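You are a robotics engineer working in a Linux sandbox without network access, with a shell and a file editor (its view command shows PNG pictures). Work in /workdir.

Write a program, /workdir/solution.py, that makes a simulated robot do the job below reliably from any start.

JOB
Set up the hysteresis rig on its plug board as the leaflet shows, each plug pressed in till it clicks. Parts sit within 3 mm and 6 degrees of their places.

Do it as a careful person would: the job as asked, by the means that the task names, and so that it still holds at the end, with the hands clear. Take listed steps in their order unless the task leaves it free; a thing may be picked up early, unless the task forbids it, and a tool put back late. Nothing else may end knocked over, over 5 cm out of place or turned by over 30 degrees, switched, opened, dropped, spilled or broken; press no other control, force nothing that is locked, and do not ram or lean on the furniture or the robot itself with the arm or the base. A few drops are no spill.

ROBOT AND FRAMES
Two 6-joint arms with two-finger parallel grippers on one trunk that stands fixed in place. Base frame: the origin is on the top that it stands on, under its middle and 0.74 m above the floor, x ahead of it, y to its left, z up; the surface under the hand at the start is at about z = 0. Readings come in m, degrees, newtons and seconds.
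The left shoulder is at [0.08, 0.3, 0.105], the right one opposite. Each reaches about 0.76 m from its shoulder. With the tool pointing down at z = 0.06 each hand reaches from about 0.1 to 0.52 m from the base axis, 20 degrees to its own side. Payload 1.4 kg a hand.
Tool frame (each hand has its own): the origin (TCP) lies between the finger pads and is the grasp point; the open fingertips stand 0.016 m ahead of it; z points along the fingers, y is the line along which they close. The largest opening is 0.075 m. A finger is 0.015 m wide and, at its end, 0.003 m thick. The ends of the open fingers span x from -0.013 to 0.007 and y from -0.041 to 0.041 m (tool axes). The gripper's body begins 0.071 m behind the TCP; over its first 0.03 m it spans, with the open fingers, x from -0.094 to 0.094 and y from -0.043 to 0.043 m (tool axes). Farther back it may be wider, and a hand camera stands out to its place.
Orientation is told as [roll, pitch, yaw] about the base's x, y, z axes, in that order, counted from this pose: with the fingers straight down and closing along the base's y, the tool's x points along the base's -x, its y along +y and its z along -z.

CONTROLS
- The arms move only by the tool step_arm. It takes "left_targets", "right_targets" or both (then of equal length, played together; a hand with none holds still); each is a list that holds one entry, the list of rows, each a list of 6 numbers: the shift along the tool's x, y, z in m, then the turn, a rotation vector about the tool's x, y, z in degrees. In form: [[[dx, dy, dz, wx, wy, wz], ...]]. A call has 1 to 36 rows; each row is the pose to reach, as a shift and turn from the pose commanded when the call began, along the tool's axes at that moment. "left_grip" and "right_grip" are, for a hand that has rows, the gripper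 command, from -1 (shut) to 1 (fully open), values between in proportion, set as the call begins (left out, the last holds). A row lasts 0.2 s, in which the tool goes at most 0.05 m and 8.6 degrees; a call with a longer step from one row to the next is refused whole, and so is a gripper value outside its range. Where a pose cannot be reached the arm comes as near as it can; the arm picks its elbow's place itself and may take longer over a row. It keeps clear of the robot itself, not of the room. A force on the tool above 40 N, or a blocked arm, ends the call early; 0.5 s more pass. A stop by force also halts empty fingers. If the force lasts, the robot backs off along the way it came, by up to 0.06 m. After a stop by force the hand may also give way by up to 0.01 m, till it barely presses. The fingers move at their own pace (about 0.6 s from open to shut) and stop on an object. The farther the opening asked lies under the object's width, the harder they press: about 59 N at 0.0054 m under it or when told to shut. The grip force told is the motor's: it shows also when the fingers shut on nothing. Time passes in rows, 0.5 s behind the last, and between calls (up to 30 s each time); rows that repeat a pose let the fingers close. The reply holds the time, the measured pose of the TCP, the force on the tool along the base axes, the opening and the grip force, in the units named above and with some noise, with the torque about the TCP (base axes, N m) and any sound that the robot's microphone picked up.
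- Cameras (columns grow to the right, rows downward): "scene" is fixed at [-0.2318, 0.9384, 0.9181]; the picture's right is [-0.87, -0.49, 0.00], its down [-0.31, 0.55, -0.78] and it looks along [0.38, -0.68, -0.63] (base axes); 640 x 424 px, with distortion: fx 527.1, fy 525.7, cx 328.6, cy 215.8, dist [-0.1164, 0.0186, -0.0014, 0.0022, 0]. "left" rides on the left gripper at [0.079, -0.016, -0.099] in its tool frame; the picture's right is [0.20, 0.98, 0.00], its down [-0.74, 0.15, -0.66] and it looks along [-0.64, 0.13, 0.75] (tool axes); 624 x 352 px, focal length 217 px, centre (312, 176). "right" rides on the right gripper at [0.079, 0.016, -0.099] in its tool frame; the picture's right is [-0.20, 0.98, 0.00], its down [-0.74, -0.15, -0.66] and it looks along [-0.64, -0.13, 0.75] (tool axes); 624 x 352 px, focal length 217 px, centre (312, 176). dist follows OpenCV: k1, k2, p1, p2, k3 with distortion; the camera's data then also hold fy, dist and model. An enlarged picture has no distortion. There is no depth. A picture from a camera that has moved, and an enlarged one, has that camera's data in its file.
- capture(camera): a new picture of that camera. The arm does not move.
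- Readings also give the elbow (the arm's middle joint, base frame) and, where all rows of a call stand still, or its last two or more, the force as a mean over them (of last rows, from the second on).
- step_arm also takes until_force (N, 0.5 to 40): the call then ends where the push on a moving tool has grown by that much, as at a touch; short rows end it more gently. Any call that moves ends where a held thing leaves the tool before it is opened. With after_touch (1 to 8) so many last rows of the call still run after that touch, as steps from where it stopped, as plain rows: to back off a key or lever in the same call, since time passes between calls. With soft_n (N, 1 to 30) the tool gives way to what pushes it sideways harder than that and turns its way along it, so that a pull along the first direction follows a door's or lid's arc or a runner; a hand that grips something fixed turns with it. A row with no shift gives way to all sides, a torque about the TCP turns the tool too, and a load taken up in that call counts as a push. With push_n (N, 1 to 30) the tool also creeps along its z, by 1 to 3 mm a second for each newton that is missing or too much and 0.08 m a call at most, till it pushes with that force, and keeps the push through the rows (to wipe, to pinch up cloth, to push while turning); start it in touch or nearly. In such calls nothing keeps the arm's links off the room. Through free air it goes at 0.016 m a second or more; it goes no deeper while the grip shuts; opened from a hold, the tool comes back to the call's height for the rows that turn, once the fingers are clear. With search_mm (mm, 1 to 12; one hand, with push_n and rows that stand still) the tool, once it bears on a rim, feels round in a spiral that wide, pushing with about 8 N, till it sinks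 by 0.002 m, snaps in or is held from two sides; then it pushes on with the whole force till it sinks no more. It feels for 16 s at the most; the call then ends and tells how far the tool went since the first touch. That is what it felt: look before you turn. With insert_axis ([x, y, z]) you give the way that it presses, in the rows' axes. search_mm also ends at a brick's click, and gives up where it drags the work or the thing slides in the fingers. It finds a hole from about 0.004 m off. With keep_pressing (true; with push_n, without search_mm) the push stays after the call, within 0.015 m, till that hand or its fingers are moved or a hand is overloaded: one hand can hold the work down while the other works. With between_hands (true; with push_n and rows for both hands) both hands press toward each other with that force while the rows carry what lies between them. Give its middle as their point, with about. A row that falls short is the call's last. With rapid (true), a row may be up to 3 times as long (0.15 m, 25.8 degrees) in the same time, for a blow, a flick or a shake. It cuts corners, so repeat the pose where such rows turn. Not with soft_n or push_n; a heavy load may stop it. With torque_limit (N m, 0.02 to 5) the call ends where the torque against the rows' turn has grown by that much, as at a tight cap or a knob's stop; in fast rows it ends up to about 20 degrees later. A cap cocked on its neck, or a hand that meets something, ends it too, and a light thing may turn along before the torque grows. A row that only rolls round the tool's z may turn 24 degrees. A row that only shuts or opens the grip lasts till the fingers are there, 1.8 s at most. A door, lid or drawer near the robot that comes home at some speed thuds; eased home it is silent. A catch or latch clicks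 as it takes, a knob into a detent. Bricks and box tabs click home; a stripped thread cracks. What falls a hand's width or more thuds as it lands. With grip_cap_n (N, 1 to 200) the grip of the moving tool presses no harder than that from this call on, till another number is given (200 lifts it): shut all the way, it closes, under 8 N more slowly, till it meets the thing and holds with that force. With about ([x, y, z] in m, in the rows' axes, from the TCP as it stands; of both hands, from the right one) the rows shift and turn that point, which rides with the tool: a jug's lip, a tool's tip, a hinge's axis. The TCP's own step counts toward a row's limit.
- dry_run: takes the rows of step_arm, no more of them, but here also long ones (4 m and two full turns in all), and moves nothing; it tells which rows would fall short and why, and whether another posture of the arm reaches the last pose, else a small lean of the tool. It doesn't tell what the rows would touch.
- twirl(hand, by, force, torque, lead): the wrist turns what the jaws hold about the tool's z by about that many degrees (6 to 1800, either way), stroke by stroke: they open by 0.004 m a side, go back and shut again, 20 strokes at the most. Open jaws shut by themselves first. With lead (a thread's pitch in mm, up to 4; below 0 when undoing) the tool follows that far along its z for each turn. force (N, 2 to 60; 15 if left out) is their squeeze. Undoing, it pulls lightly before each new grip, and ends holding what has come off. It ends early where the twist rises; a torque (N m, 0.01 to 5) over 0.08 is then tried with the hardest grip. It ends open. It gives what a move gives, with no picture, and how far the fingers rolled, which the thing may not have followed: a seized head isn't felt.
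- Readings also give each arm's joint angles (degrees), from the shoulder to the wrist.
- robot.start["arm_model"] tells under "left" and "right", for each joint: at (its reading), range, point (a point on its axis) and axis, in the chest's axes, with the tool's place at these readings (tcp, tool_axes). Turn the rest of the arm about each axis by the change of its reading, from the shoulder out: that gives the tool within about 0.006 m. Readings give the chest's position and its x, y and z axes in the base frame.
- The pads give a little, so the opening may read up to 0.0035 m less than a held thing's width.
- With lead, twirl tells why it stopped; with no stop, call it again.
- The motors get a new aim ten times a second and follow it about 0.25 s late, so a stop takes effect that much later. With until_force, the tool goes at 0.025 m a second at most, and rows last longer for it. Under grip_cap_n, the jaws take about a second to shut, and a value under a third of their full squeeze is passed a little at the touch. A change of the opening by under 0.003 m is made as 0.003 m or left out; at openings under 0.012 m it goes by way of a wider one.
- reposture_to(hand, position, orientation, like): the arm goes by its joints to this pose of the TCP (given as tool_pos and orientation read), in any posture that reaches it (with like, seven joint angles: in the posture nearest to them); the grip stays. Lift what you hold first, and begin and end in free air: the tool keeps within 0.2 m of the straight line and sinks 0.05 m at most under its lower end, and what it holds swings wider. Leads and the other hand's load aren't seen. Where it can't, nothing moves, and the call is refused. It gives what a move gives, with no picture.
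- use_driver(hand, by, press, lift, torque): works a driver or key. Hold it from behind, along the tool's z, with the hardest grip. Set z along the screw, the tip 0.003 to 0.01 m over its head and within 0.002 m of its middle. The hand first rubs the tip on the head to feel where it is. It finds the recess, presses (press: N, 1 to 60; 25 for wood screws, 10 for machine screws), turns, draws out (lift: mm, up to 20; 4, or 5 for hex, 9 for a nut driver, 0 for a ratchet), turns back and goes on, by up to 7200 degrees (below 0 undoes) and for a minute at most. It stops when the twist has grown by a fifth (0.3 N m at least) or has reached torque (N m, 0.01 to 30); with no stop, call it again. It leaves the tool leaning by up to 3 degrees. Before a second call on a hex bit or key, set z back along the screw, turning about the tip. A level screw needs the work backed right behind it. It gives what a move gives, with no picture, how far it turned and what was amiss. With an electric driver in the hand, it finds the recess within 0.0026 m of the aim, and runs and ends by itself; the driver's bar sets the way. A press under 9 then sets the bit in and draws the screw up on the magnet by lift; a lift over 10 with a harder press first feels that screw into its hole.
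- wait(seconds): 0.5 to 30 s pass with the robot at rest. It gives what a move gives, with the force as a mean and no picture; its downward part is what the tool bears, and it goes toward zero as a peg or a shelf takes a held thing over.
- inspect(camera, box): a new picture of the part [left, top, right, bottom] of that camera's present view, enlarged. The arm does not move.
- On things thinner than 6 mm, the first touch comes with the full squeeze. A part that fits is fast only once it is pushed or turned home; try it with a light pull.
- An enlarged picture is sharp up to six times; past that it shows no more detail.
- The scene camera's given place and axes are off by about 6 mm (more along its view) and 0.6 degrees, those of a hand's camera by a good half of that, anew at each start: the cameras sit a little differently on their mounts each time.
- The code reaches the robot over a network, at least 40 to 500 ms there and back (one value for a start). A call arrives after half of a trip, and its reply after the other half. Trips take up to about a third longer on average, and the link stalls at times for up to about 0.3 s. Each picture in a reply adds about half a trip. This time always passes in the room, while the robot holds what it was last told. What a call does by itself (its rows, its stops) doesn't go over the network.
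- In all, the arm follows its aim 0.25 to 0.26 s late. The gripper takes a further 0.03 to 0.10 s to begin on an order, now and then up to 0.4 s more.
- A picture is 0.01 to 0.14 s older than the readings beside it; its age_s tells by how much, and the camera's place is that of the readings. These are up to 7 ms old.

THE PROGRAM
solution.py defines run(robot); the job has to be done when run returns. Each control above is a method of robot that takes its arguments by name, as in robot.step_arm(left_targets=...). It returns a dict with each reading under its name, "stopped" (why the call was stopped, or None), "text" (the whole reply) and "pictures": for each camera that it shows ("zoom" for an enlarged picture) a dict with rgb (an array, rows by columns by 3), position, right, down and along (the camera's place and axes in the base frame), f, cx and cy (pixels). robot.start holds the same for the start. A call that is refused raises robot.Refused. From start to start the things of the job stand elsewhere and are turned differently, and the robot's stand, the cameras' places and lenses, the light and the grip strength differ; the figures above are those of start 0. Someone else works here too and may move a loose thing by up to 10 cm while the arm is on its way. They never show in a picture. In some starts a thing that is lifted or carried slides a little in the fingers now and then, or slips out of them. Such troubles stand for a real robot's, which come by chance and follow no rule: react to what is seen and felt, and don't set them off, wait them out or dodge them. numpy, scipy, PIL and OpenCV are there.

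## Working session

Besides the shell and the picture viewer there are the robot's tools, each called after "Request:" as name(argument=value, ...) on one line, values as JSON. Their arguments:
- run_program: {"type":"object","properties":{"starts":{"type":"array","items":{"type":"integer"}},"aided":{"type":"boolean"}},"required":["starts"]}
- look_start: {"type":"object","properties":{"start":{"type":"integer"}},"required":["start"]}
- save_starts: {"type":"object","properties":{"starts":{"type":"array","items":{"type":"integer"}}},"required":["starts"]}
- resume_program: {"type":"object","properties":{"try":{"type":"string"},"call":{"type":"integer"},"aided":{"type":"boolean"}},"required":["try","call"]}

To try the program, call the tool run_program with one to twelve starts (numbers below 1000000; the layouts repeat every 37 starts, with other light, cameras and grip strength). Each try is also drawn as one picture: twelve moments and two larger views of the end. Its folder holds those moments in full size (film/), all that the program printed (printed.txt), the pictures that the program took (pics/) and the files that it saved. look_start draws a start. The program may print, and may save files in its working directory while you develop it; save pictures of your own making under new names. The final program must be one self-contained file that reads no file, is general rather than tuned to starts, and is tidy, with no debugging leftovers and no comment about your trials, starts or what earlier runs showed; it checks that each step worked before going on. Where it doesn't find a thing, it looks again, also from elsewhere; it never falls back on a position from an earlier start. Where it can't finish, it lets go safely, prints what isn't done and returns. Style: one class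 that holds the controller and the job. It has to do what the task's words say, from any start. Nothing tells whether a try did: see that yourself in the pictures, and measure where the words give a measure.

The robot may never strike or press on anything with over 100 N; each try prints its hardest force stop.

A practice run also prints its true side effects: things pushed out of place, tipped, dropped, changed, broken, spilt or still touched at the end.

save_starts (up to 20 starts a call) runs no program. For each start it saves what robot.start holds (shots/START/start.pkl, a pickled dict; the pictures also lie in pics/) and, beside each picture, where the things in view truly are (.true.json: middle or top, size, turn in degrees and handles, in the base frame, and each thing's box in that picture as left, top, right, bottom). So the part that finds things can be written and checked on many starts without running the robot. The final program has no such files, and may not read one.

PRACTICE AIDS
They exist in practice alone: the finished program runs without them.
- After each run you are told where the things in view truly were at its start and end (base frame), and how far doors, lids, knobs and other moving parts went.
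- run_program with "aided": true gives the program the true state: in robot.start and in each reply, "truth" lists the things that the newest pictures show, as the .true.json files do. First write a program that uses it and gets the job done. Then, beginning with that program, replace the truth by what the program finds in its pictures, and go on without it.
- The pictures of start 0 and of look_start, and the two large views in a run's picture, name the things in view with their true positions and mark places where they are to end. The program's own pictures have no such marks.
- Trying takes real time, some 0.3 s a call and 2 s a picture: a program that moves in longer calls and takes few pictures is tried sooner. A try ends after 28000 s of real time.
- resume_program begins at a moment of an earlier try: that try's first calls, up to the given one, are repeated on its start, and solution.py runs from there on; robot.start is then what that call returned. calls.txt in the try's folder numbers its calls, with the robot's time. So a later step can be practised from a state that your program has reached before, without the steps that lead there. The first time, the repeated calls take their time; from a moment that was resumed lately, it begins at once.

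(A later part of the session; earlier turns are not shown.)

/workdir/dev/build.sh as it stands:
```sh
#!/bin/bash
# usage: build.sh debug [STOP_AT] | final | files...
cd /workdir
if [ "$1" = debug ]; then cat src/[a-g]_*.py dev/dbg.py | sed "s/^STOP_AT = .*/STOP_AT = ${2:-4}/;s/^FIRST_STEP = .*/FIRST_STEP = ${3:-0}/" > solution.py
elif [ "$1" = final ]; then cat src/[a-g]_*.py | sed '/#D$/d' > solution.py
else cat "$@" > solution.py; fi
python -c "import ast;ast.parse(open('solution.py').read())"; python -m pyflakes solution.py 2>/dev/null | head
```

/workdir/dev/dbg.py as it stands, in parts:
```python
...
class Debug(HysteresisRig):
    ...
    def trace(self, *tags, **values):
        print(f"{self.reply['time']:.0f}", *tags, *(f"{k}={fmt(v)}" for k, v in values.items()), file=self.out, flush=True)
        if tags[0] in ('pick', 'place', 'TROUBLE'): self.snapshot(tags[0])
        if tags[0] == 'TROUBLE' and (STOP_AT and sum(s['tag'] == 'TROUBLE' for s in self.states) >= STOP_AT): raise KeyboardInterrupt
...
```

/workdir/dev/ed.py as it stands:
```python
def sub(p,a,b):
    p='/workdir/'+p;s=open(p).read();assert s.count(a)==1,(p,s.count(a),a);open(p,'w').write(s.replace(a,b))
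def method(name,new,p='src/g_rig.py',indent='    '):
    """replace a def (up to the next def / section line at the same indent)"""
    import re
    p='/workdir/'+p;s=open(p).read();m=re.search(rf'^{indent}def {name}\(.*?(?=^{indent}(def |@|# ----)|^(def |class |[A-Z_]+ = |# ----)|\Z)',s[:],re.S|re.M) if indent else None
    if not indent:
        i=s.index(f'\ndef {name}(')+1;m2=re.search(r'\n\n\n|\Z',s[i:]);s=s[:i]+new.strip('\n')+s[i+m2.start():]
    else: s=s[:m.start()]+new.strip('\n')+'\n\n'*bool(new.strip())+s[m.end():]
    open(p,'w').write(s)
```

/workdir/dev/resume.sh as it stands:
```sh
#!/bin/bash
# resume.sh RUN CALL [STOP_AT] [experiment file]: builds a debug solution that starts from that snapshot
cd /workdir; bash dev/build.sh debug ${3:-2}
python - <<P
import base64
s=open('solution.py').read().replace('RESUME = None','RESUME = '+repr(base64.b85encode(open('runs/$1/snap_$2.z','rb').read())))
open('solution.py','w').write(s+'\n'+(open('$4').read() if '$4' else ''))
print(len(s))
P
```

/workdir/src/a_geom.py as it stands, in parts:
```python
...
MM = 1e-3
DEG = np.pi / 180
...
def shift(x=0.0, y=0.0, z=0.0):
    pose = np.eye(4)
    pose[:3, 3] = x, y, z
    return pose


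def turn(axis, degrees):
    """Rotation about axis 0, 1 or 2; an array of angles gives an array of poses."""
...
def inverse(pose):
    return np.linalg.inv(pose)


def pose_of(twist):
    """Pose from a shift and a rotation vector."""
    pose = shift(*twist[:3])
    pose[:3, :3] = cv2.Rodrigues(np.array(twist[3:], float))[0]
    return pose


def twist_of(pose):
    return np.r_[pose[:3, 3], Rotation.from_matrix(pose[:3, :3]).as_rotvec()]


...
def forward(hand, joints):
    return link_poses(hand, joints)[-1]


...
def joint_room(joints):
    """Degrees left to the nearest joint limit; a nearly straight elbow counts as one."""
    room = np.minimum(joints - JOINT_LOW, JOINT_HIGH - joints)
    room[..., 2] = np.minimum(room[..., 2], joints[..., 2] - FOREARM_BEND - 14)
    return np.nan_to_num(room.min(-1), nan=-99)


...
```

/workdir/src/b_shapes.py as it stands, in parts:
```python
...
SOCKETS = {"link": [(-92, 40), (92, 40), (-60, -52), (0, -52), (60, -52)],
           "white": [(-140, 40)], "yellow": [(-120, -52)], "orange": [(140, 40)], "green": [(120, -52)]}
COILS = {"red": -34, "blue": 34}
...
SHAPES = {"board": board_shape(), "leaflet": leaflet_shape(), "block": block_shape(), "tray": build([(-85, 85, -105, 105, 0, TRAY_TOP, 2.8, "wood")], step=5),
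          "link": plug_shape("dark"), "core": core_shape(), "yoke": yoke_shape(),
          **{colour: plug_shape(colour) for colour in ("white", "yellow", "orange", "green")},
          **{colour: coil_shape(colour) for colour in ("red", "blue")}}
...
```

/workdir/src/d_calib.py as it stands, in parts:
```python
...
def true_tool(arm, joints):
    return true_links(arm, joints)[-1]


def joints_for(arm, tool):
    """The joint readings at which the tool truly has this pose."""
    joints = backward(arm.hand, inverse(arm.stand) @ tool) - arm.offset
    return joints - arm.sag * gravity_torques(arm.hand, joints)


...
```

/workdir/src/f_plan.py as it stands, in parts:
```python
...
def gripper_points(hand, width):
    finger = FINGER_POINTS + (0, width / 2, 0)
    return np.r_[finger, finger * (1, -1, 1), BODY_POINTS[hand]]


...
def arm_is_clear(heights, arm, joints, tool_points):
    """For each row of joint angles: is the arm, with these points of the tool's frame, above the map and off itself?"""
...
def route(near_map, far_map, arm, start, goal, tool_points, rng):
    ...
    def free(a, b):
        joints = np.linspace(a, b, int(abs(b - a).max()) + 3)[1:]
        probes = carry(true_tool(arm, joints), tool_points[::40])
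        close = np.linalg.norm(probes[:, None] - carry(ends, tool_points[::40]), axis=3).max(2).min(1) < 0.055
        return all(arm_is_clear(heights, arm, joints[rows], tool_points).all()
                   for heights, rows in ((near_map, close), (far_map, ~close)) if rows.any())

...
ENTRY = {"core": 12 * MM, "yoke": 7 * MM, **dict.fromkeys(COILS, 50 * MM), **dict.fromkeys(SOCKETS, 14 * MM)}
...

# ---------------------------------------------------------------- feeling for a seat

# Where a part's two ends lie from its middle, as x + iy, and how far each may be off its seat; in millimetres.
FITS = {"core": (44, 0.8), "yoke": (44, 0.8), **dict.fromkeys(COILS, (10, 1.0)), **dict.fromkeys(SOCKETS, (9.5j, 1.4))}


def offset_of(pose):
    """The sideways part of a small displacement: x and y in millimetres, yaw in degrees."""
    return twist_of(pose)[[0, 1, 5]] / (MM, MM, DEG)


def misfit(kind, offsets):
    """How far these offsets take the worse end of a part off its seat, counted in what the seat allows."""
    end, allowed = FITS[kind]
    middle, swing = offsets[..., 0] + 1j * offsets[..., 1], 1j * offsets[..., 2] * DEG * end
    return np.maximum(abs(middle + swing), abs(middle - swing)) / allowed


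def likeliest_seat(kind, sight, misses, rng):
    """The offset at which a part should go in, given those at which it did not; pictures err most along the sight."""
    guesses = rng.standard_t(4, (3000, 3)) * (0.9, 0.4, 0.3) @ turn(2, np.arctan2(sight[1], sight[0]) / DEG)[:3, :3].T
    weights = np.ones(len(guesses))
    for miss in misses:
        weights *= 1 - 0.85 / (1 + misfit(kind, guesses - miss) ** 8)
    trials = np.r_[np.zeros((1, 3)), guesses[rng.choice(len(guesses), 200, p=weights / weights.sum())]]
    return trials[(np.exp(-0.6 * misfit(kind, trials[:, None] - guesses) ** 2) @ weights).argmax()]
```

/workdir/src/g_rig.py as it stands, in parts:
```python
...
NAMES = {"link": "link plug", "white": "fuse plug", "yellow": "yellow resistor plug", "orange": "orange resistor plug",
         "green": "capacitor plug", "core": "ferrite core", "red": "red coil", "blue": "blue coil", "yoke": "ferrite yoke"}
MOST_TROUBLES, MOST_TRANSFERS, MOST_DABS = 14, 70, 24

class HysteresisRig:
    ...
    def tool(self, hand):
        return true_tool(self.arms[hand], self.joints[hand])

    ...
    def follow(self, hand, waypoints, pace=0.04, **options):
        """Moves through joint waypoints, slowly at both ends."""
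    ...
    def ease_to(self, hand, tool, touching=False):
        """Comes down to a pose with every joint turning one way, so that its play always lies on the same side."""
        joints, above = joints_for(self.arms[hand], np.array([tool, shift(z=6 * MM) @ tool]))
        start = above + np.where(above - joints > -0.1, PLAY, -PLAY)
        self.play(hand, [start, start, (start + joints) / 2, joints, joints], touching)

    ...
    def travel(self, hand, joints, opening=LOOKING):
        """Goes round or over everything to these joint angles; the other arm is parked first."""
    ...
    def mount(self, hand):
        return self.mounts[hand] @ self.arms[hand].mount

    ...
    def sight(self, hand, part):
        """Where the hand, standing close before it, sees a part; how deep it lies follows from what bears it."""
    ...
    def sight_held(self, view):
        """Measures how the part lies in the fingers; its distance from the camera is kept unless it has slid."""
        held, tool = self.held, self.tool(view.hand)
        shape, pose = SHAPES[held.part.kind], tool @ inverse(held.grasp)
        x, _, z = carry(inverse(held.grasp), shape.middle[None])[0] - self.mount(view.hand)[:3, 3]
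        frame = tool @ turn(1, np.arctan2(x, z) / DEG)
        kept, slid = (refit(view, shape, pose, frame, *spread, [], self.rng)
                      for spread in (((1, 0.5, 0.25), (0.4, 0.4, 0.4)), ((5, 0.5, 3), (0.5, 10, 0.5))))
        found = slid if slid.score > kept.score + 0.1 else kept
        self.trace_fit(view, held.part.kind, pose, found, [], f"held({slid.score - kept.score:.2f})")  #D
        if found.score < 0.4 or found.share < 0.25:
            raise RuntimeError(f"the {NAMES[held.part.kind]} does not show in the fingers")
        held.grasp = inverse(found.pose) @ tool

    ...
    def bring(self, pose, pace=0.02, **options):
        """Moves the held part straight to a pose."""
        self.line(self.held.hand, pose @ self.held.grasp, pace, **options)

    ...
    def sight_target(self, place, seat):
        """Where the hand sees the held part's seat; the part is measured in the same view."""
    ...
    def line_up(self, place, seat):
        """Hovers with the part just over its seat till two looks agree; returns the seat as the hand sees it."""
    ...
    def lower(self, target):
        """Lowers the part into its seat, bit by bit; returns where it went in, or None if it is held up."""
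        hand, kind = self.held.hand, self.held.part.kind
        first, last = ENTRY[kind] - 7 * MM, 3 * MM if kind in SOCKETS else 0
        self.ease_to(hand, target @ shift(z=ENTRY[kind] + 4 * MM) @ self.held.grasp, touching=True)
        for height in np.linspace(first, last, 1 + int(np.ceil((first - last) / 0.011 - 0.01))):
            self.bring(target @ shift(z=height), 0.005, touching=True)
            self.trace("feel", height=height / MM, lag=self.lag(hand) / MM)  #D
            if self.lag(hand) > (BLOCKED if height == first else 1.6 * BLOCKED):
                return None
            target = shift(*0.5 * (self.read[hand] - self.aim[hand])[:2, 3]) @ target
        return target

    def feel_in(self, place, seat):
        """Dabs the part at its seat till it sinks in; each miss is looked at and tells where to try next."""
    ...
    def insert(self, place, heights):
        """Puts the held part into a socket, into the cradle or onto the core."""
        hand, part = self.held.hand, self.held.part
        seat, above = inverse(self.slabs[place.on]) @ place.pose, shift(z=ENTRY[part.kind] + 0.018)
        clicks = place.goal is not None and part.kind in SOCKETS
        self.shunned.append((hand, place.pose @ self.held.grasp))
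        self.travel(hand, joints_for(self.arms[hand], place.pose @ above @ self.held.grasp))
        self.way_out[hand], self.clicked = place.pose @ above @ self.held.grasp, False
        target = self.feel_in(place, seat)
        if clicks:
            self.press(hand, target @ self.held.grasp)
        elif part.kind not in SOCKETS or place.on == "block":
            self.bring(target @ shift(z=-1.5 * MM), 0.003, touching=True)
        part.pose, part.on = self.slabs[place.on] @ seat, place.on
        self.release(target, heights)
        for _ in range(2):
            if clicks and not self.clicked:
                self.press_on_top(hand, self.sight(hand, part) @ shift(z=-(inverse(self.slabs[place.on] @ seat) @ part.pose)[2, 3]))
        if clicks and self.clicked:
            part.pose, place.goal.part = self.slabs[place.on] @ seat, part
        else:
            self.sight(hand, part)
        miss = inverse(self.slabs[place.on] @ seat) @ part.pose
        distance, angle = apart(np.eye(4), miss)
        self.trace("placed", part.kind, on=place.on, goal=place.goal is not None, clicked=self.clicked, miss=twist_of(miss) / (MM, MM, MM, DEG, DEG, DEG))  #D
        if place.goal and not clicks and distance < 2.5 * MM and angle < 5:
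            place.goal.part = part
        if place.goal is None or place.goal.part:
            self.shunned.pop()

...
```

View /workdir/viz/f.png

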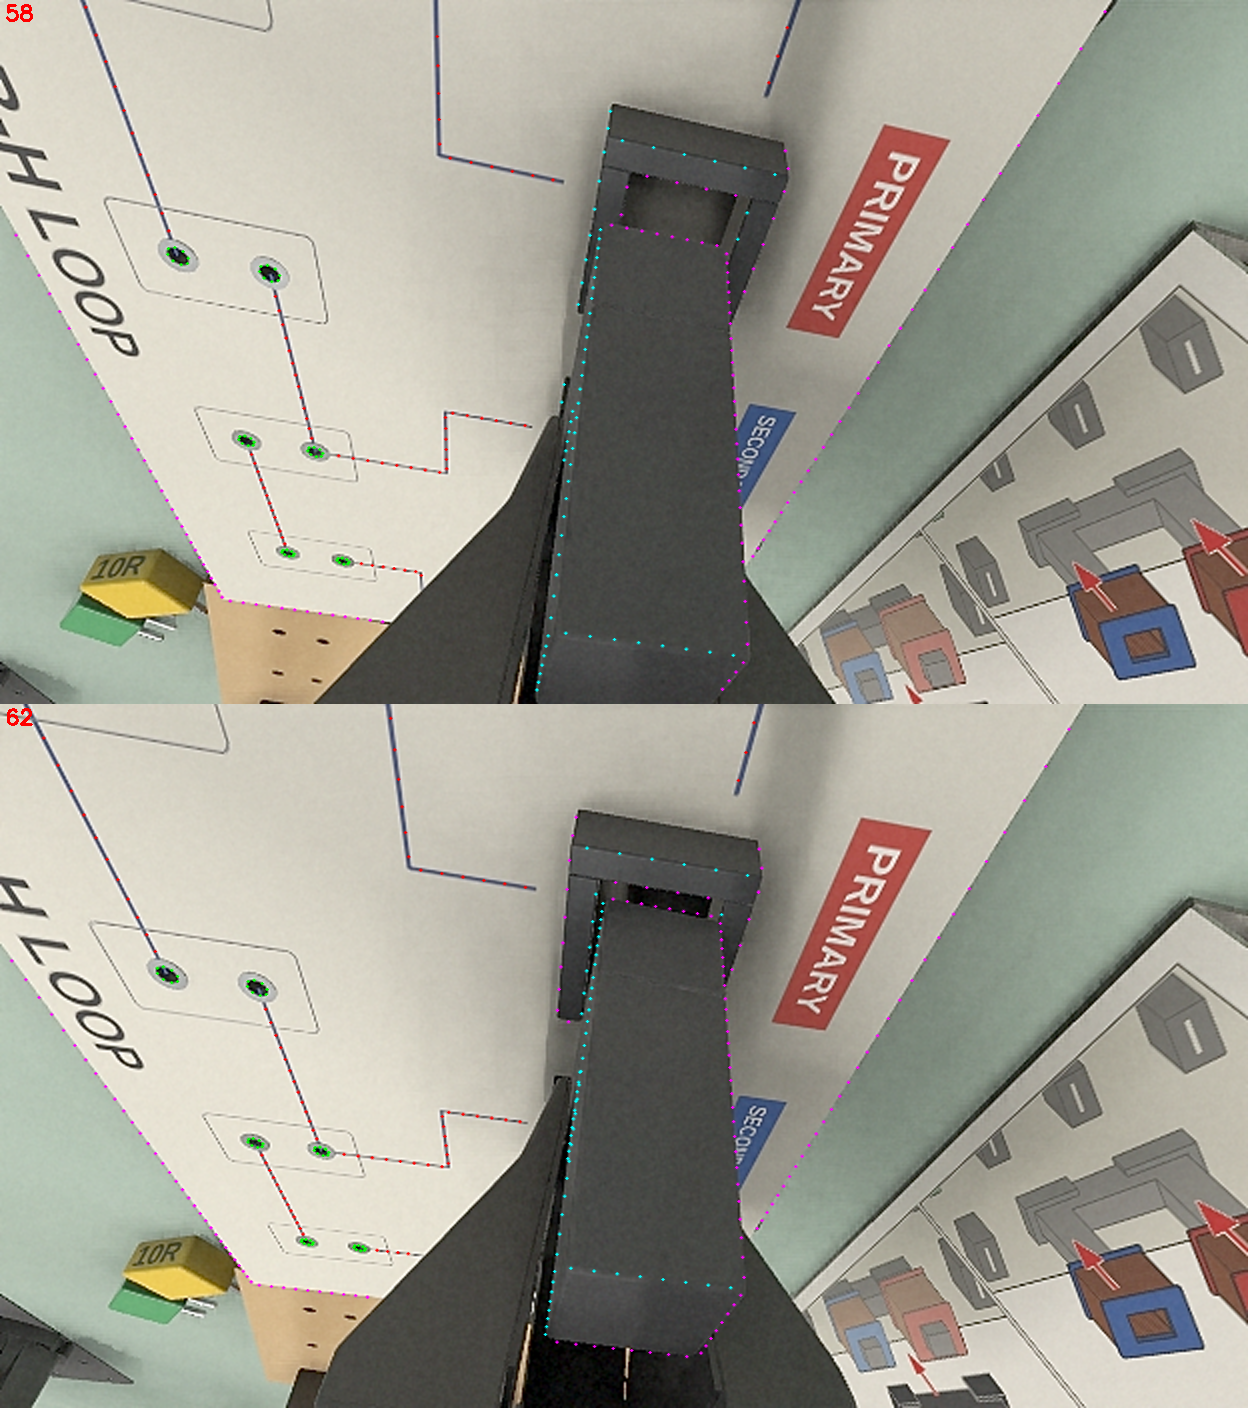

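```bash
cd /workdir && cat dev/ed.py && cp -r src old/src_026 && cat > /tmp/e1.py <<'E'
exec(open('/workdir/dev/ed.py').read())
s = open('src/f_plan.py').read()
s = s[:s.index('# ---------------------------------------------------------------- feeling for a seat')] + '''# ---------------------------------------------------------------- feeling for a seat

GIVE = np.array([0.45, 0.45, 0.45, 4.5, 5.7, 5.7])  # How far each joint yields, in degrees for a newton metre.
# A close fit is a corner of the mating faces, 1 if the part is the peg or -1 if it is the hole, and its two tilts.
FITS = {"core": ((44, 10, 0), 1, (2, 8)), "yoke": ((44, 10, -7), -1, (2, 8)), **dict.fromkeys(COILS, ((10, 10, -20), -1, (7, 7)))}
# A stage is that corner's shift towards its two walls and above the rim, the share left of each tilt, and two pushes.
STAGES = np.array([(-4, -4, 7, 1, 1, 0, 0), (-4, -4, -5, 1, 1, 0, 0), (1, -4, -5, 1, 1, 4, 0), (1, -4, -5.5, 0, 1, 3, 0),
                   (0, 1, -6, 0, 1, 0, 4), (0, 1, -7, 0, 0, 0, 3)])


def pushing(hand, joints, force):
    """The joint angles to send for the tool to push with this force while it stands at these."""
    levers = (forward(hand, joints + 0.01 * np.eye(6)) - forward(hand, joints))[:, :3, 3] / (0.01 * DEG)
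    return joints + GIVE * (levers @ force)


def tipped_way(arm, kind, seat, grasp, signs):
    """The joint angles, stage by stage, that tip one corner of a part into its seat, slide it home and right it."""
    corner, inward, tilts = FITS[kind]
    corner, rows = np.array(corner) * (*signs, 1) * MM, []
    for stage in STAGES:
        along, across = tilts * stage[3:5] * signs
        pose = (seat @ shift(*corner + np.r_[inward * stage[:2] * signs, stage[2]] * MM) @ shift(z=ENTRY[kind])
                @ turn(0, -across) @ turn(1, along) @ shift(*-corner))
        rows.append(pushing(arm.hand, joints_for(arm, pose @ grasp), seat[:3, :2] @ (inward * stage[5:] * signs)))
    return np.array(rows)


def squared(grasp):
    """The grasp with the pads flat on the part's faces."""
    swing = np.cross(grasp[:3, 1], grasp[:3, 1].round())
    return shift(*grasp[:3, 3]) @ pose_of(np.r_[0, 0, 0, swing]) @ shift(*-grasp[:3, 3]) @ grasp


def offset_of(pose):
    """The sideways part of a small displacement: x and y in millimetres, yaw in degrees."""
    return twist_of(pose)[[0, 1, 5]] / (MM, MM, DEG)


def misfit(offsets):
    """How far these offsets take the worse pin of a plug off its hole, counted in what the hole catches."""
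    return np.hypot(abs(offsets[..., 0]) + 9.5 * DEG * abs(offsets[..., 2]), offsets[..., 1]) / 1.4


def likeliest_socket(sight, misses, rng):
    """The offset at which a plug should go in, given those at which it did not; pictures err most along the sight."""
    guesses = rng.standard_t(4, (3000, 3)) * (0.9, 0.4, 0.3) @ turn(2, np.arctan2(sight[1], sight[0]) / DEG)[:3, :3].T
    weights = np.ones(len(guesses))
    for miss in misses:
        weights *= 1 - 0.85 / (1 + misfit(guesses - miss) ** 8)
    trials = np.r_[np.zeros((1, 3)), guesses[rng.choice(len(guesses), 200, p=weights / weights.sum())]]
    return trials[(np.exp(-0.6 * misfit(trials[:, None] - guesses) ** 2) @ weights).argmax()]


'''
open('src/f_plan.py', 'w').write(s)
G = 'src/g_rig.py'
sub(G, '''        self.ease_to(hand, target @ shift(z=ENTRY[kind] + 4 * MM) @ self.held.grasp, touching=True)
        for height''', '        for height')
method('feel_in', '''    def dab_in(self, place, seat):
        """Dabs the plug at its socket till it sinks in; each miss is looked at and tells where to try next."""
        hand, pins = self.held.hand, ENTRY["link"]
        misses, drift = [], np.zeros(3)
        for dab in range(MOST_DABS):
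            if dab % 6 == 0:
                target = self.line_up(place, seat)
            aimed = likeliest_socket((self.held.grasp @ self.mount(hand))[:3, 3], misses, self.rng)
            x, y, yaw = aimed - drift
            spot = target @ shift(x * MM, y * MM) @ turn(2, yaw)
            self.ease_to(hand, spot @ shift(z=pins + 4 * MM) @ self.held.grasp, touching=True)
            entered = self.lower(spot)
            if entered is not None:
                return entered
            seen = self.sight_target(place, seat)
            misses.append(offset_of(inverse(seen) @ self.tool(hand) @ inverse(self.held.grasp) @ shift(z=-pins)))
            self.trace("miss", aimed=aimed, at=misses[-1], off=twist_of(inverse(seen @ shift(z=pins)) @ self.tool(hand) @ inverse(self.held.grasp))[2:5] / (MM, DEG, DEG))  #D
            drift += 0.4 * np.clip(misses[-1] - aimed, -2, 2)
            self.bring(spot @ shift(z=pins + 8 * MM), touching=True)
        raise RuntimeError(f"the {NAMES[self.held.part.kind]} does not go in")

    def slide_in(self, place, seat):
        """Tips the part into its close-fitting seat, by one corner after another till it sinks in."""
        hand, kind = self.held.hand, self.held.part.kind
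        heights, points = self.heights(), gripper_points(hand, self.width[hand])

        def way(signs):
            return tipped_way(self.arms[hand], kind, target, self.held.grasp, signs)

        def room(signs):
            joints = way(signs)
            return joint_room(joints).min() if arm_is_clear(heights, self.arms[hand], np.nan_to_num(joints[:2]), points).all() else -1

        target = self.sight_target(place, seat)
        corners = sorted(itertools.product((-1, 1), repeat=2), key=room, reverse=True)
        for signs in ([signs for signs in corners if room(signs) > 1] * MOST_TIPS)[:MOST_TIPS]:
            self.follow(hand, way(signs)[:1], 0.02, touching=True)
            for _ in range(2):
                target = self.sight_target(place, seat)
                self.ease_to(hand, true_tool(self.arms[hand], way(signs)[0]))
            for joints in way(signs)[1:]:
                self.follow(hand, [joints], 0.006, touching=True)
            entered = self.lower(target)
            self.trace("tipped", signs=signs, room=room(signs), entered=entered is not None)  #D
            if entered is not None:
                return entered
            self.bring(target @ shift(z=ENTRY[kind] + 0.01), 0.008, touching=True)
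        raise RuntimeError(f"the {NAMES[kind]} does not go in")
''')
sub(G, "target = self.feel_in(place, seat)", "target = (self.dab_in if part.kind in SOCKETS else self.slide_in)(place, seat)")
sub(G, "MOST_TROUBLES, MOST_TRANSFERS, MOST_DABS = 14, 70, 24", "MOST_TROUBLES, MOST_TRANSFERS, MOST_DABS, MOST_TIPS = 14, 70, 18, 6")
sub(G, "shape, pose = SHAPES[held.part.kind], tool @ inverse(held.grasp)", "shape, pose = SHAPES[held.part.kind], tool @ inverse(squared(held.grasp))")
sub(G, "(((1, 0.5, 0.25), (0.4, 0.4, 0.4)), ((5, 0.5, 3), (0.5, 10, 0.5)))", "(((1, 0.5, 0.25), (0.3, 0.4, 0.3)), ((5, 0.5, 3), (0.3, 10, 0.3)))")
E
python /tmp/e1.py && cat > dev/x14.py <<'E'
def experiment(rig):
    place = rig.place; hand = rig.held.hand; kind = rig.held.part.kind
    seat, above = inverse(rig.slabs[place.on]) @ place.pose, shift(z=ENTRY[kind] + 0.018)
    rig.travel(hand, joints_for(rig.arms[hand], place.pose @ above @ rig.held.grasp))
    rng = np.random.default_rng(1)
    for trial in range(7):
        e = rng.uniform(-1, 1, 3) * (1.5, 1.5, 0.4)
        print('S trial', e, file=rig.out)
        target = rig.slide_in(place, seat @ shift(*e[:2] * MM) @ turn(2, e[2]))
        g = rig.held.grasp
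        try: print('S in', twist_of(inverse(rig.sight_target(place, seat)) @ rig.tool(hand) @ inverse(rig.held.grasp)) / (MM, MM, MM, DEG, DEG, DEG), file=rig.out)
        except RuntimeError as x: print('S in', x, file=rig.out)
        rig.held.grasp = g
        rig.bring(target @ shift(z=ENTRY[kind] + 0.012), 0.006, touching=True)
E
bash dev/resume.sh 026_start2 218 2 dev/x14.py
```

```text
def sub(p,a,b):
    p='/workdir/'+p;s=open(p).read();assert s.count(a)==1,(p,s.count(a),a);open(p,'w').write(s.replace(a,b))
def method(name,new,p='src/g_rig.py',indent='    '):
    """replace a def (up to the next def / section line at the same indent)"""
    import re
    p='/workdir/'+p;s=open(p).read();m=re.search(rf'^{indent}def {name}\(.*?(?=^{indent}(def |@|# ----)|^(def |class |[A-Z_]+ = |# ----)|\Z)',s[:],re.S|re.M) if indent else None
    if not indent:
        i=s.index(f'\ndef {name}(')+1;m2=re.search(r'\n\n\n|\Z',s[i:]);s=s[:i]+new.strip('\n')+s[i+m2.start():]
    else: s=s[:m.start()]+new.strip('\n')+'\n\n'*bool(new.strip())+s[m.end():]
    open(p,'w').write(s)
271592
```

Request:
resume_program(try="026_start2", call=218)

```text
start 2: the program ran to its end; ended at 530 s after 151 calls; force stops 0; side effects: loop secondary is still touched; picture: runs/030_start2/film.png
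truly, at the start (base frame, m): plug board middle [0.292, 0.064, 0.019], turned -92.0 degrees; ferrite core middle [0.253, 0.38, 0.043], turned 99.0 degrees; red coil middle [0.4, 0.422, 0.028], turned 142.0 degrees; blue coil middle [0.32, 0.341, 0.028], turned -61.0 degrees; ferrite yoke middle [0.188, 0.353, 0.019], turned 104.0 degrees; fuse plug middle [0.292, -0.353, 0.009], turned -56.0 degrees; yellow resistor plug middle [0.243, -0.238, 0.027], turned -89.0 degrees; orange resistor plug middle [0.374, -0.184, 0.027], turned -89.0 degrees; capacitor plug middle [0.413, -0.344, 0.009], turned 11.0 degrees; link plug middle [0.309, -0.186, 0.027], turned -89.0 degrees; link plug middle [0.185, -0.336, 0.009], turned -66.0 degrees; link plug middle [0.309, -0.237, 0.027], turned -89.0 degrees; link plug middle [0.221, -0.126, 0.009], turned -171.0 degrees; link plug middle [0.376, -0.288, 0.027], turned -89.0 degrees; plug block middle [0.309, -0.237, 0.01], turned -89.0 degrees; coil board middle [0.304, 0.354, 0.004], turned -87.0 degrees
truly, at the end (base frame, m): plug board middle [0.292, 0.064, 0.019], turned -92.0 degrees; ferrite core middle [0.332, 0.064, 0.061], turned 89.0 degrees; red coil middle [0.333, 0.098, 0.066], turned 89.0 degrees; blue coil middle [0.334, 0.027, 0.122], turned -92.0 degrees; ferrite yoke middle [0.188, 0.353, 0.019], turned 104.0 degrees; fuse plug middle [0.292, -0.353, 0.009], turned -56.0 degrees; yellow resistor plug middle [0.243, -0.238, 0.027], turned -89.0 degrees; orange resistor plug middle [0.374, -0.184, 0.027], turned -89.0 degrees; capacitor plug middle [0.413, -0.344, 0.009], turned 11.0 degrees; link plug middle [0.309, -0.186, 0.027], turned -89.0 degrees; link plug middle [0.185, -0.336, 0.009], turned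 -66.0 degrees; link plug middle [0.309, -0.237, 0.027], turned -89.0 degrees; link plug middle [0.221, -0.126, 0.009], turned -171.0 degrees; link plug middle [0.376, -0.288, 0.027], turned -89.0 degrees; yellow lens cloth middle [0.23, -0.532, 0.022], its own corners [[0.196, -0.451, 0.001], [0.187, -0.524, 0.018], [0.246, -0.665, 0.001], [0.199, -0.548, 0.028]], 18% lying open; plug block middle [0.309, -0.237, 0.01], turned -89.0 degrees
done 2 cpu 27
```

```bash
cd /workdir && grep -E "^S|tipped|Error|feel" runs/030_start2/trace.txt | cut -c1-220 | sed 's/  */ /g' | grep -v "height=[0-3][0-9.]* "; bash dev/resume.sh 026_start6 389 2 dev/x14.py
```

```text
S trial [ 0. 1.4 -0.3]
309 feel height=43 lag=0.543
315 tipped signs=(-1, -1) room=33.9 entered=True
S in [-0.7 1.1 2.3 0.2 0. -0.6]
S trial [ 1.3 -0.6 -0.1]
338 feel height=43 lag=0.0996
344 tipped signs=(-1, -1) room=33.4 entered=True
S in [ 0.1 2. 2.4 0.2 0.2 -0.2]
S trial [ 1. -0.3 0. ]
367 feel height=43 lag=1.15
372 tipped signs=(-1, -1) room=33.5 entered=True
S in [ 0.3 2. 1.9 0.4 0.3 -0.1]
S trial [-1.4 0.8 0. ]
395 feel height=43 lag=0.776
401 tipped signs=(-1, -1) room=33.5 entered=True
S in [ 0.2 1.7 1.9 0.2 0.1 -0.4]
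S trial [-0.5 0.9 -0.2]
424 feel height=43 lag=-0.281
430 tipped signs=(-1, -1) room=33.8 entered=True
S in [ 0.3 1.8 3.3 0.2 0.1 -0.5]
S trial [-0.1 -1.1 -0.1]
453 feel height=43 lag=5.94
453 tipped signs=(-1, -1) room=33.8 entered=False
472 feel height=43 lag=1.58
478 tipped signs=(1, -1) room=26.7 entered=True
S in [-0.7 1.8 2.8 0.5 0.3 -0.7]
S trial [-0.9 -0.7 0.2]
501 feel height=43 lag=5.9
501 tipped signs=(-1, -1) room=33.6 entered=False
520 feel height=43 lag=-0.198
526 tipped signs=(1, -1) room=26.6 entered=True
S in [-0.8 1.9 2.7 0.4 0.3 -0.4]
273276
```

Request:
resume_program(try="026_start6", call=389)

```text
start 6: the program ran to its end; ended at 654 s after 99 calls; force stops 0; side effects: loop yoke is still touched; picture: runs/031_start6/film.png
truly, at the start (base frame, m): plug board middle [0.375, 0.05, 0.019], turned -90.0 degrees; ferrite core middle [0.425, 0.362, 0.043], turned 157.0 degrees; red coil middle [0.33, 0.261, 0.028], turned 76.0 degrees; blue coil middle [0.399, 0.437, 0.026], turned 153.0 degrees; ferrite yoke middle [0.285, 0.369, 0.022], turned -121.0 degrees; fuse plug middle [0.344, -0.271, 0.027], turned -102.0 degrees; yellow resistor plug middle [0.235, -0.153, 0.009], turned -64.0 degrees; orange resistor plug middle [0.484, -0.235, 0.009], turned -69.0 degrees; capacitor plug middle [0.209, -0.185, 0.009], turned 140.0 degrees; link plug middle [0.416, -0.363, 0.009], turned -36.0 degrees; link plug middle [0.28, -0.257, 0.027], turned -102.0 degrees; link plug middle [0.355, -0.22, 0.027], turned -102.0 degrees; link plug middle [0.42, -0.234, 0.027], turned -102.0 degrees; link plug middle [0.409, -0.285, 0.027], turned -102.0 degrees; coil board middle [0.362, 0.343, 0.004], turned -93.0 degrees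; plug block middle [0.355, -0.22, 0.01], turned -102.0 degrees
truly, at the end (base frame, m): plug board middle [0.375, 0.05, 0.019], turned -90.0 degrees; ferrite core middle [0.414, 0.051, 0.061], turned -90.0 degrees; red coil middle [0.414, 0.085, 0.066], turned -90.0 degrees; blue coil middle [0.414, 0.017, 0.066], turned 90.0 degrees; ferrite yoke middle [0.418, 0.048, 0.123], turned 90.0 degrees; fuse plug middle [0.344, -0.271, 0.027], turned -102.0 degrees; yellow resistor plug middle [0.235, -0.153, 0.009], turned -64.0 degrees; orange resistor plug middle [0.484, -0.235, 0.009], turned -69.0 degrees; capacitor plug middle [0.209, -0.185, 0.009], turned 140.0 degrees; link plug middle [0.416, -0.363, 0.009], turned -36.0 degrees; link plug middle [0.28, -0.257, 0.027], turned -102.0 degrees; link plug middle [0.355, -0.22, 0.027], turned -102.0 degrees; link plug middle [0.42, -0.234, 0.027], turned -102.0 degrees; link plug middle [0.409, -0.285, 0.027], turned -102.0 degrees; yellow lens cloth middle [0.28, -0.532, 0.022], its own corners [[0.246, -0.451, 0.001], [0.237, -0.524, 0.018], [0.296, -0.665, 0.001], [0.249, -0.548, 0.028]], 18% lying open; hysteresis rig leaflet middle [0.615, -0.123, 0.133], turned -93.0 degrees
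done 3 cpu 15
```

```bash
cd /workdir && grep -E "^S|tipped|Error|feel" runs/031_start6/trace.txt | cut -c1-220 | sed 's/  */ /g'
```

```text
S trial [ 0. 1.4 -0.3]
534 feel height=0 lag=0.512
534 tipped signs=(-1, 1) room=22.9 entered=True
S in [ 0.5 0.7 0.3 -0.5 0.1 -0.3]
S trial [ 1.3 -0.6 -0.1]
554 feel height=0 lag=0.957
554 tipped signs=(1, 1) room=22.4 entered=True
S in [ 0.5 -0.5 0.4 -0.5 -0.2 -0.2]
S trial [ 1. -0.3 0. ]
573 feel height=0 lag=0.204
573 tipped signs=(-1, 1) room=22.9 entered=True
S in [ 0.8 0.4 -0. -0.7 -0.2 0.1]
S trial [-1.4 0.8 0. ]
593 feel height=0 lag=0.76
593 tipped signs=(-1, 1) room=23.4 entered=True
S in [ 1.2 0.1 0.4 -0.9 -0.2 -0.2]
S trial [-0.5 0.9 -0.2]
612 feel height=0 lag=0.5
612 tipped signs=(1, 1) room=23.1 entered=True
S in [-0. 0.7 0.1 -1. -0.4 -0.4]
S trial [-0.1 -1.1 -0.1]
632 feel height=0 lag=0.925
632 tipped signs=(-1, 1) room=23.2 entered=True
S in [ 0.9 -0.7 0.6 -0.7 -0.3 -0.1]
S trial [-0.9 -0.7 0.2]
652 feel height=0 lag=0.65
652 tipped signs=(-1, 1) room=23.2 entered=True
S in [ 0.8 0.1 0.4 -0.5 -0.1 0.1]
```

```bash
cd /workdir && sed -i 's/STAGES = np.array(\[(-4, -4, 7, 1, 1, 0, 0), (-4, -4, -5, 1, 1, 0, 0), (1, -4, -5, 1, 1, 4, 0), (1, -4, -5.5, 0, 1, 3, 0),/STAGES = np.array([(-5, -5, 7, 1, 1, 0, 0), (-5, -5, -5, 1, 1, 0, 0), (1, -5, -5, 1, 1, 4, 0), (1, -5, -5.5, 0, 1, 3, 0),/' src/f_plan.py
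for s in 1 2 3 5; do grep -E "place |snap| F \[.* [1-4][0-9]\.[0-9]?\]|placed" runs/018_start$s/trace.txt | cut -c1-170 | sed 's/  */ /g' | head -40; done | head -110
```

```text
105 place link cost=1.03 on=board goal=True pose=[411 0 26] z[0. 0. 1.] x[ 0.1 -1. 0. ] tool=[412 -5 50] z[-0. 0.3 -1. ] x[ 0.1 -1. -0.3]
120 move r 4 T [ 0.1 -0.2 5.7 -0. 0. 0.3] F [ 3.5 1.9 10.6] w35.0 
137 move r 4 T [ 0.1 0. 6.6 0.2 -0.1 -0.1] F [ 2.8 2.4 12.5] w35.0 
143 move r 13 T [-0.5 1. 6.4 0.7 -0.1 0. ] F [ 2.5 1.3 12.1] w35.0 
151 move r 4 T [ 0.3 -0.6 6.5 0.3 -0.3 -0.2] F [ 2.3 2.4 12.3] w35.0 
258 place link cost=3.08 on=board goal=True pose=[411 0 26] z[0. 0. 1.] x[ 0.1 -1. 0. ] tool=[412 -4 50] z[-0. 0.2 -1. ] x[ 0.1 -1. -0.2]
305 move r 4 T [-0. -1.1 6.3 0.1 -0.3 0. ] F [ 3.2 2.3 10.6] w35.0 
322 move r 4 T [-0.8 -1. 6.9 0.1 -0.4 -0. ] F [ 3.2 2.7 10.1] w35.0 
326 move r 13 T [-1.4 -0.1 6.7 0.4 -0.2 0.2] F [ 3.2 1. 11.6] w35.0 
455 move r 2 T [ 0.4 2.6 2.3 0.3 -0. 0.2] F [ 1.2 -1. 13.6] w35.0 
116 place link cost=2.14 on=board goal=True pose=[338 152 26] z[0. 0. 1.] x[0.1 1. 0. ] tool=[338 147 53] z[ 0. 0.5 -0.9] x[-0.1 -0.9 -0.5]
130 move r 5 T [-1.2 0.2 6.3 0.3 -0.1 0.3] F [ 1.3 0.2 11.6] w35.2 
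131 move r 3 T [-1.4 -0.1 9.8 0.6 -0.1 0.3] F [ 0.3 -1.5 14.6] w35.2 
133 move r 3 T [-1.6 -0.2 10.9 0.7 -0.1 0.3] F [-0.8 -3.6 13.4] w35.2 heard: snap
137 placed link on=board goal=True clicked=True miss=[-0. -0.3 1.3 0. -0.1 0.3]
149 place link cost=1.03 on=board goal=True pose=[248 125 26] z[0. 0. 1.] x[0.1 1. 0. ] tool=[249 124 52] z[ 0. 0.2 -1. ] x[-0.1 -1. -0.2]
159 move r 4 T [-0.6 -0.3 5.9 0.4 -0.2 0. ] F [ 0.9 2.4 11.6] w35.0 
162 move r 13 T [-1.5 0.1 5.8 0.5 0.1 0.1] F [ 1.6 2.7 11.7] w35.0 
165 move r 13 T [-0.6 0.4 6.2 0.5 -0. 0.1] F [ 1.8 2.7 11.6] w35.0 
176 move r 5 T [ 0.1 -1.2 6.7 0.2 -0.2 0.1] F [ 1.1 0.9 12.8] w35.0 
177 move r 3 T [ 0.1 -1.3 8.6 0.3 -0.2 0.2] F [ 0.1 -0.3 13.8] w35.0 
179 move r 3 T [ 0. -1.5 10.5 0.3 -0.2 0.2] F [-1.4 -5.2 14.6] w35.0 heard: snap
183 placed link on=board goal=True clicked=True miss=[ 0.1 0.2 0.2 -0. 0.1 0.2]
195 place link cost=1.01 on=board goal=True pose=[244 66 26] z[0. 0. 1.] x[0.1 1. 0. ] tool=[245 66 50] z[ 0. 0.1 -1. ] x[-0.1 -1. -0.1]
204 move r 4 T [-0.2 -0.7 6.7 0.2 -0.3 0.1] F [-0.2 2.5 14.4] w35.2 
211 move r 13 T [-0. -0.9 6.7 0.5 0.2 0. ] F [-2.2 -2.9 11.2] w35.2 
219 move r 5 T [-0.5 -1.1 6.4 0.2 -0.2 0.1] F [ 1.1 2.4 13.8] w35.2 
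221 move r 3 T [ 0.2 -1.8 7.3 0.3 -0.2 -0. ] F [ 0. 1.1 14.6] w35.2 heard: snap
224 placed link on=board goal=True clicked=True miss=[ 0.2 0.2 -0.2 0.1 0.2 0.1]
258 place link cost=9.75 on=None goal=False pose=[317 -27 35] z[-1. 0.2 0. ] x[ 0. -0. 1.] tool=[299 -23 49] z[ 0.1 -0. -1. ] x[-1. 0.2 -0.1]
290 place link cost=4.64 on=block goal=False pose=[ 300 -290 20] z[0. 0. 1.] x[-0. -1. 0.] tool=[ 299 -302 45] z[ 0. 0.7 -0.7] x[0. 0.7 0.7]
309 placed link on=block goal=False clicked=False miss=[-0.4 -0.8 0.1 0.4 -0.1 0.1]
325 place link cost=1.01 on=board goal=True pose=[330 -32 26] z[0. 0. 1.] x[-0.1 -1. 0. ] tool=[331 -31 50] z[ 0. 0.1 -1. ] x[-0.1 -1. -0.1]
336 move r 5 T [-0.3 -1.2 6.6 -0. -0.4 0.1] F [ 2.4 1.9 15.6] w35.0 
337 move r 3 T [ 0.3 -1.3 8.2 -0. -0.4 -0. ] F [-1. 0. 14.6] w35.0 heard: snap
341 placed link on=board goal=True clicked=True miss=[-0.2 -0.2 0.9 0.1 -0.3 0.3]
364 place link cost=9.71 on=None goal=False pose=[232 19 35] z[ 0.5 -0.9 0. ] x[-0. 0. 1.] tool=[238 5 54] z[ 0. 0. -1.] x[-0.9 -0.5 -0. ]
390 place link cost=4.59 on=block goal=False pose=[ 297 -292 20] z[0. 0. 1.] x[-0. -1. 0.] tool=[ 296 -303 43] z[ 0. 0.7 -0.7] x[0. 0.7 0.7]
413 placed link on=block goal=False clicked=False miss=[-0.3 -0.8 0.1 0.3 -0.1 -0.5]
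427 place link cost=1 on=board goal=True pose=[240 6 26] z[0. 0. 1.] x[-0.1 -1. 0. ] tool=[239 6 51] z[ 0. -0. -1.] x[-1. 0.1 -0. ]
442 move r 13 T [-1.7 -0.9 7.7 1. 0.4 0.2] F [ 1.9 -3.6 18.7] w17.2 
445 move r 13 T [-1.8 -0.8 7.8 1. 0.4 0.2] F [ 3.6 -2.5 17.7] w17.2 
454 move r 4 T [-1. -1.1 6.8 0.1 0.4 -0.2] F [ 3.8 1.5 16.3] w17.2 
459 move r 5 T [-1. 0. 6.8 0.6 0.5 0.1] F [ 5.4 1.1 15.3] w17.2 
460 move r 3 T [-1. -0.4 7.9 0.8 0.4 0.1] F [ 4. 0.4 18.3] w17.2 heard: snap
464 placed link on=board goal=True clicked=True miss=[ 0.3 -0.2 -0.5 -0.2 0.2 -0.1]
557 place white cost=7.45 on=None goal=False pose=[262 -59 35] z[-0.4 0.9 0. ] x[ 0. -0. 1.] tool=[256 -46 48] z[ 0. -0. -1.] x[-0.4 0.9 -0. ]
776 place yellow cost=1.56 on=board goal=True pose=[247 186 26] z[0. 0. 1.] x[0.1 1. 0. ] tool=[248 185 50] z[ 0. 0.4 -0.9] x[-0.1 -0.9 -0.4]
795 move r 5 T [-0.5 -0.5 6.3 0.3 -0.1 0. ] F [ 1.1 2.5 10.2] w35.2 
796 move r 3 T [-1.1 -0.6 9.6 0.4 -0.1 0.1] F [ 0.9 1. 14.6] w35.2 
96 place link cost=1.03 on=board goal=True pose=[397 13 26] z[0. 0. 1.] x[0.1 1. 0. ] tool=[396 7 52] z[ 0. 0.3 -1. ] x[-0.1 -1. -0.3]
116 move r 5 T [ 0.5 0.2 6.7 0.6 -0.4 0.1] F [ 2.6 1.2 10.2] w35.2 
117 move r 3 T [-0. 0.8 10.2 0.7 -0.5 0.2] F [ 1.9 1.4 14.7] w35.2 
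118 move r 3 T [ 0.3 0.3 10.4 0.7 -0.5 0.1] F [-0.5 -0.1 13. ] w35.2 heard: snap
122 placed link on=board goal=True clicked=True miss=[ 0.2 0. 0.5 0. -0. 0.4]
133 place link cost=1 on=board goal=True pose=[305 -12 26] z[0. 0. 1.] x[0.1 1. 0. ] tool=[305 -11 51] z[ 0. -0. -1.] x[-1. 0.1 -0. ]
144 move r 5 T [-1.4 0.3 6.3 0.5 0.1 0. ] F [ 1.8 1.3 13.2] w17.1 
146 move r 3 T [-1.4 0.1 8.1 0.5 0.1 0. ] F [ 1.5 0.7 15.4] w17.1 heard: snap
149 placed link on=board goal=True clicked=True miss=[-0.3 0.2 -0.1 0.2 -0.2 -0. ]
160 place link cost=1 on=board goal=True pose=[ 383 -171 26] z[0. 0. 1.] x[0.1 1. 0. ] tool=[ 381 -170 51] z[ 0. -0. -1.] x[-1. 0.1 -0. ]
170 move r 4 T [-0. -0.2 7. 0.5 -0.2 0. ] F [ 3.6 1.5 17.6] w17.3 
173 move r 13 T [-0.5 0.4 6.9 0.3 -0.6 0.3] F [ 3.7 0.5 17.7] w17.3 
176 move r 13 T [-0.3 0.3 7. 0.3 -0.4 0.1] F [ 2.9 1.5 15.3] w17.1 
186 move r 5 T [-0.8 -0.2 6.1 0.2 -0.3 -0. ] F [ 2.7 1.3 16.1] w17.1 
188 move r 3 T [-2.8 -0.4 10.4 0.4 -0. -0. ] F [ 2.4 -0.2 25.1] w17.1 
189 move r 3 T [-3.5 0.1 12.4 0.5 -0. 0.1] F [ 3.8 -0.5 29.3] w17.1 
190 move r 3 T [-4.1 -0.1 13. 0.4 0.1 0.1] F [ 3.5 1.3 31.8] w17.1 
192 move r 3 T [-4.3 0.2 15.6 0.4 0.2 0.1] F [ 4.6 0.1 36.2] w17.1 
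193 move r 4 T [-0.3 0.3 0.6 0.5 -0.1 0. ] F [-5.5 -2. 0.7] w17.1 heard: snap
195 placed link on=board goal=True clicked=True miss=[-0.1 0.2 0. -0. -0.1 -0.1]
209 place link cost=6.29 on=block goal=False pose=[ 409 -298 20] z[0. 0. 1.] x[0. 1. 0.] tool=[ 411 -308 49] z[ 0. 0.7 -0.7] x[0. 0.7 0.7]
227 placed link on=block goal=False clicked=False miss=[-1.4 0.1 -0.1 -0.1 -0.4 -0.2]
238 place link cost=1 on=board goal=True pose=[299 -71 26] z[0. 0. 1.] x[0.1 1. 0. ] tool=[300 -71 50] z[ 0. -0. -1.] x[-1. 0.1 -0. ]
248 move r 5 T [-0.6 0.2 6.2 0.3 0.2 0. ] F [ 1.6 1.2 15.3] w17.1 
249 move r 3 T [-1.2 0.6 7.6 0.4 0.2 0.1] F [ 3.5 1. 20. ] w17.1 heard: snap
253 placed link on=board goal=True clicked=True miss=[-0.2 0.2 -0.5 0.2 -0.1 -0.1]
274 place link cost=7.26 on=None goal=False pose=[ 438 -474 9] z[-0.5 -0.8 0. ] x[0. 0. 1.] tool=[ 433 -482 21] z[-0.2 -0.3 -0.9] x[ 0.5 0.8 -0.4]
303 place link cost=1.29 on=board goal=True pose=[ 294 -131 26] z[0. 0. 1.] x[-0.1 -1. 0. ] tool=[ 294 -139 52] z[ 0.1 0.7 -0.7] x[0.1 0.7 0.7]
324 move r 5 T [-1.2 0.2 6.2 1.3 -0.1 0.4] F [ -2.7 -14.8 13.3] w35.2 heard: snap
328 placed link on=board goal=True clicked=True miss=[ 0.4 0.3 1. -0. -0. 0. ]
339 place white cost=1.9 on=board goal=True pose=[403 58 26] z[0. 0. 1.] x[-0.1 -1. 0. ] tool=[402 57 46] z[ 0. 0.3 -1. ] x[-0.1 -0.9 -0.3]
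423 place white cost=3.9 on=board goal=True pose=[400 58 26] z[0. 0. 1.] x[-0.1 -1. 0. ] tool=[399 57 46] z[ 0. 0.3 -1. ] x[-0.1 -0.9 -0.3]
541 move r 2 T [-0.5 1.2 3.2 0.4 -0.3 0.2] F [ 2.9 0.5 12.1] w35.0 
109 place link cost=2.15 on=board goal=True pose=[402 106 26] z[0. 0. 1.] x[-0. 1. 0.] tool=[404 99 52] z[-0. 0.5 -0.9] x[ 0. -0.9 -0.5]
161 move r 13 T [-1.6 1. 6.3 0.5 0.7 0. ] F [ 1.9 -0.8 10.1] w35.1 
256 place link cost=4.01 on=board goal=True pose=[402 106 26] z[0. 0. 1.] x[-0. 1. 0.] tool=[403 99 52] z[ 0. 0.5 -0.9] x[ 0. -0.9 -0.5]
320 move r 4 T [-1. -1.4 6.7 0.5 0. -0.3] F [ 3.1 1.7 11.4] w35.0 
328 move r 5 T [-1.5 1. 7.4 0.7 0.3 0.1] F [ 3.8 0.6 11.2] w35.0 
329 move r 3 T [-1.6 0.5 10.9 0.9 0.1 0.1] F [ 1. -1. 14.3] w35.0 
330 move r 3 T [-1.6 0.4 11.3 1. 0.1 0.2] F [-1.4 -3.7 12.5] w35.0 heard: snap
334 placed link on=board goal=True clicked=True miss=[-0.1 -0.5 0.9 0.3 -0.2 -0. ]
348 place link cost=1.03 on=board goal=True pose=[314 71 26] z[0. 0. 1.] x[ 0. -1. 0.] tool=[315 64 50] z[-0. 0.3 -1. ] x[ 0. -1. -0.3]
368 move r 3 T [-1.1 -0.5 6.6 0.3 -0.1 0.1] F [ 0.8 0.3 13. ] w35.0 heard: snap
372 placed link on=board goal=True clicked=True miss=[-0.1 0.4 -0.1 -0.1 -0. 0.5]
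```

```bash
cd /workdir && bash dev/build.sh debug 4 0
```

```text
(no output)
```

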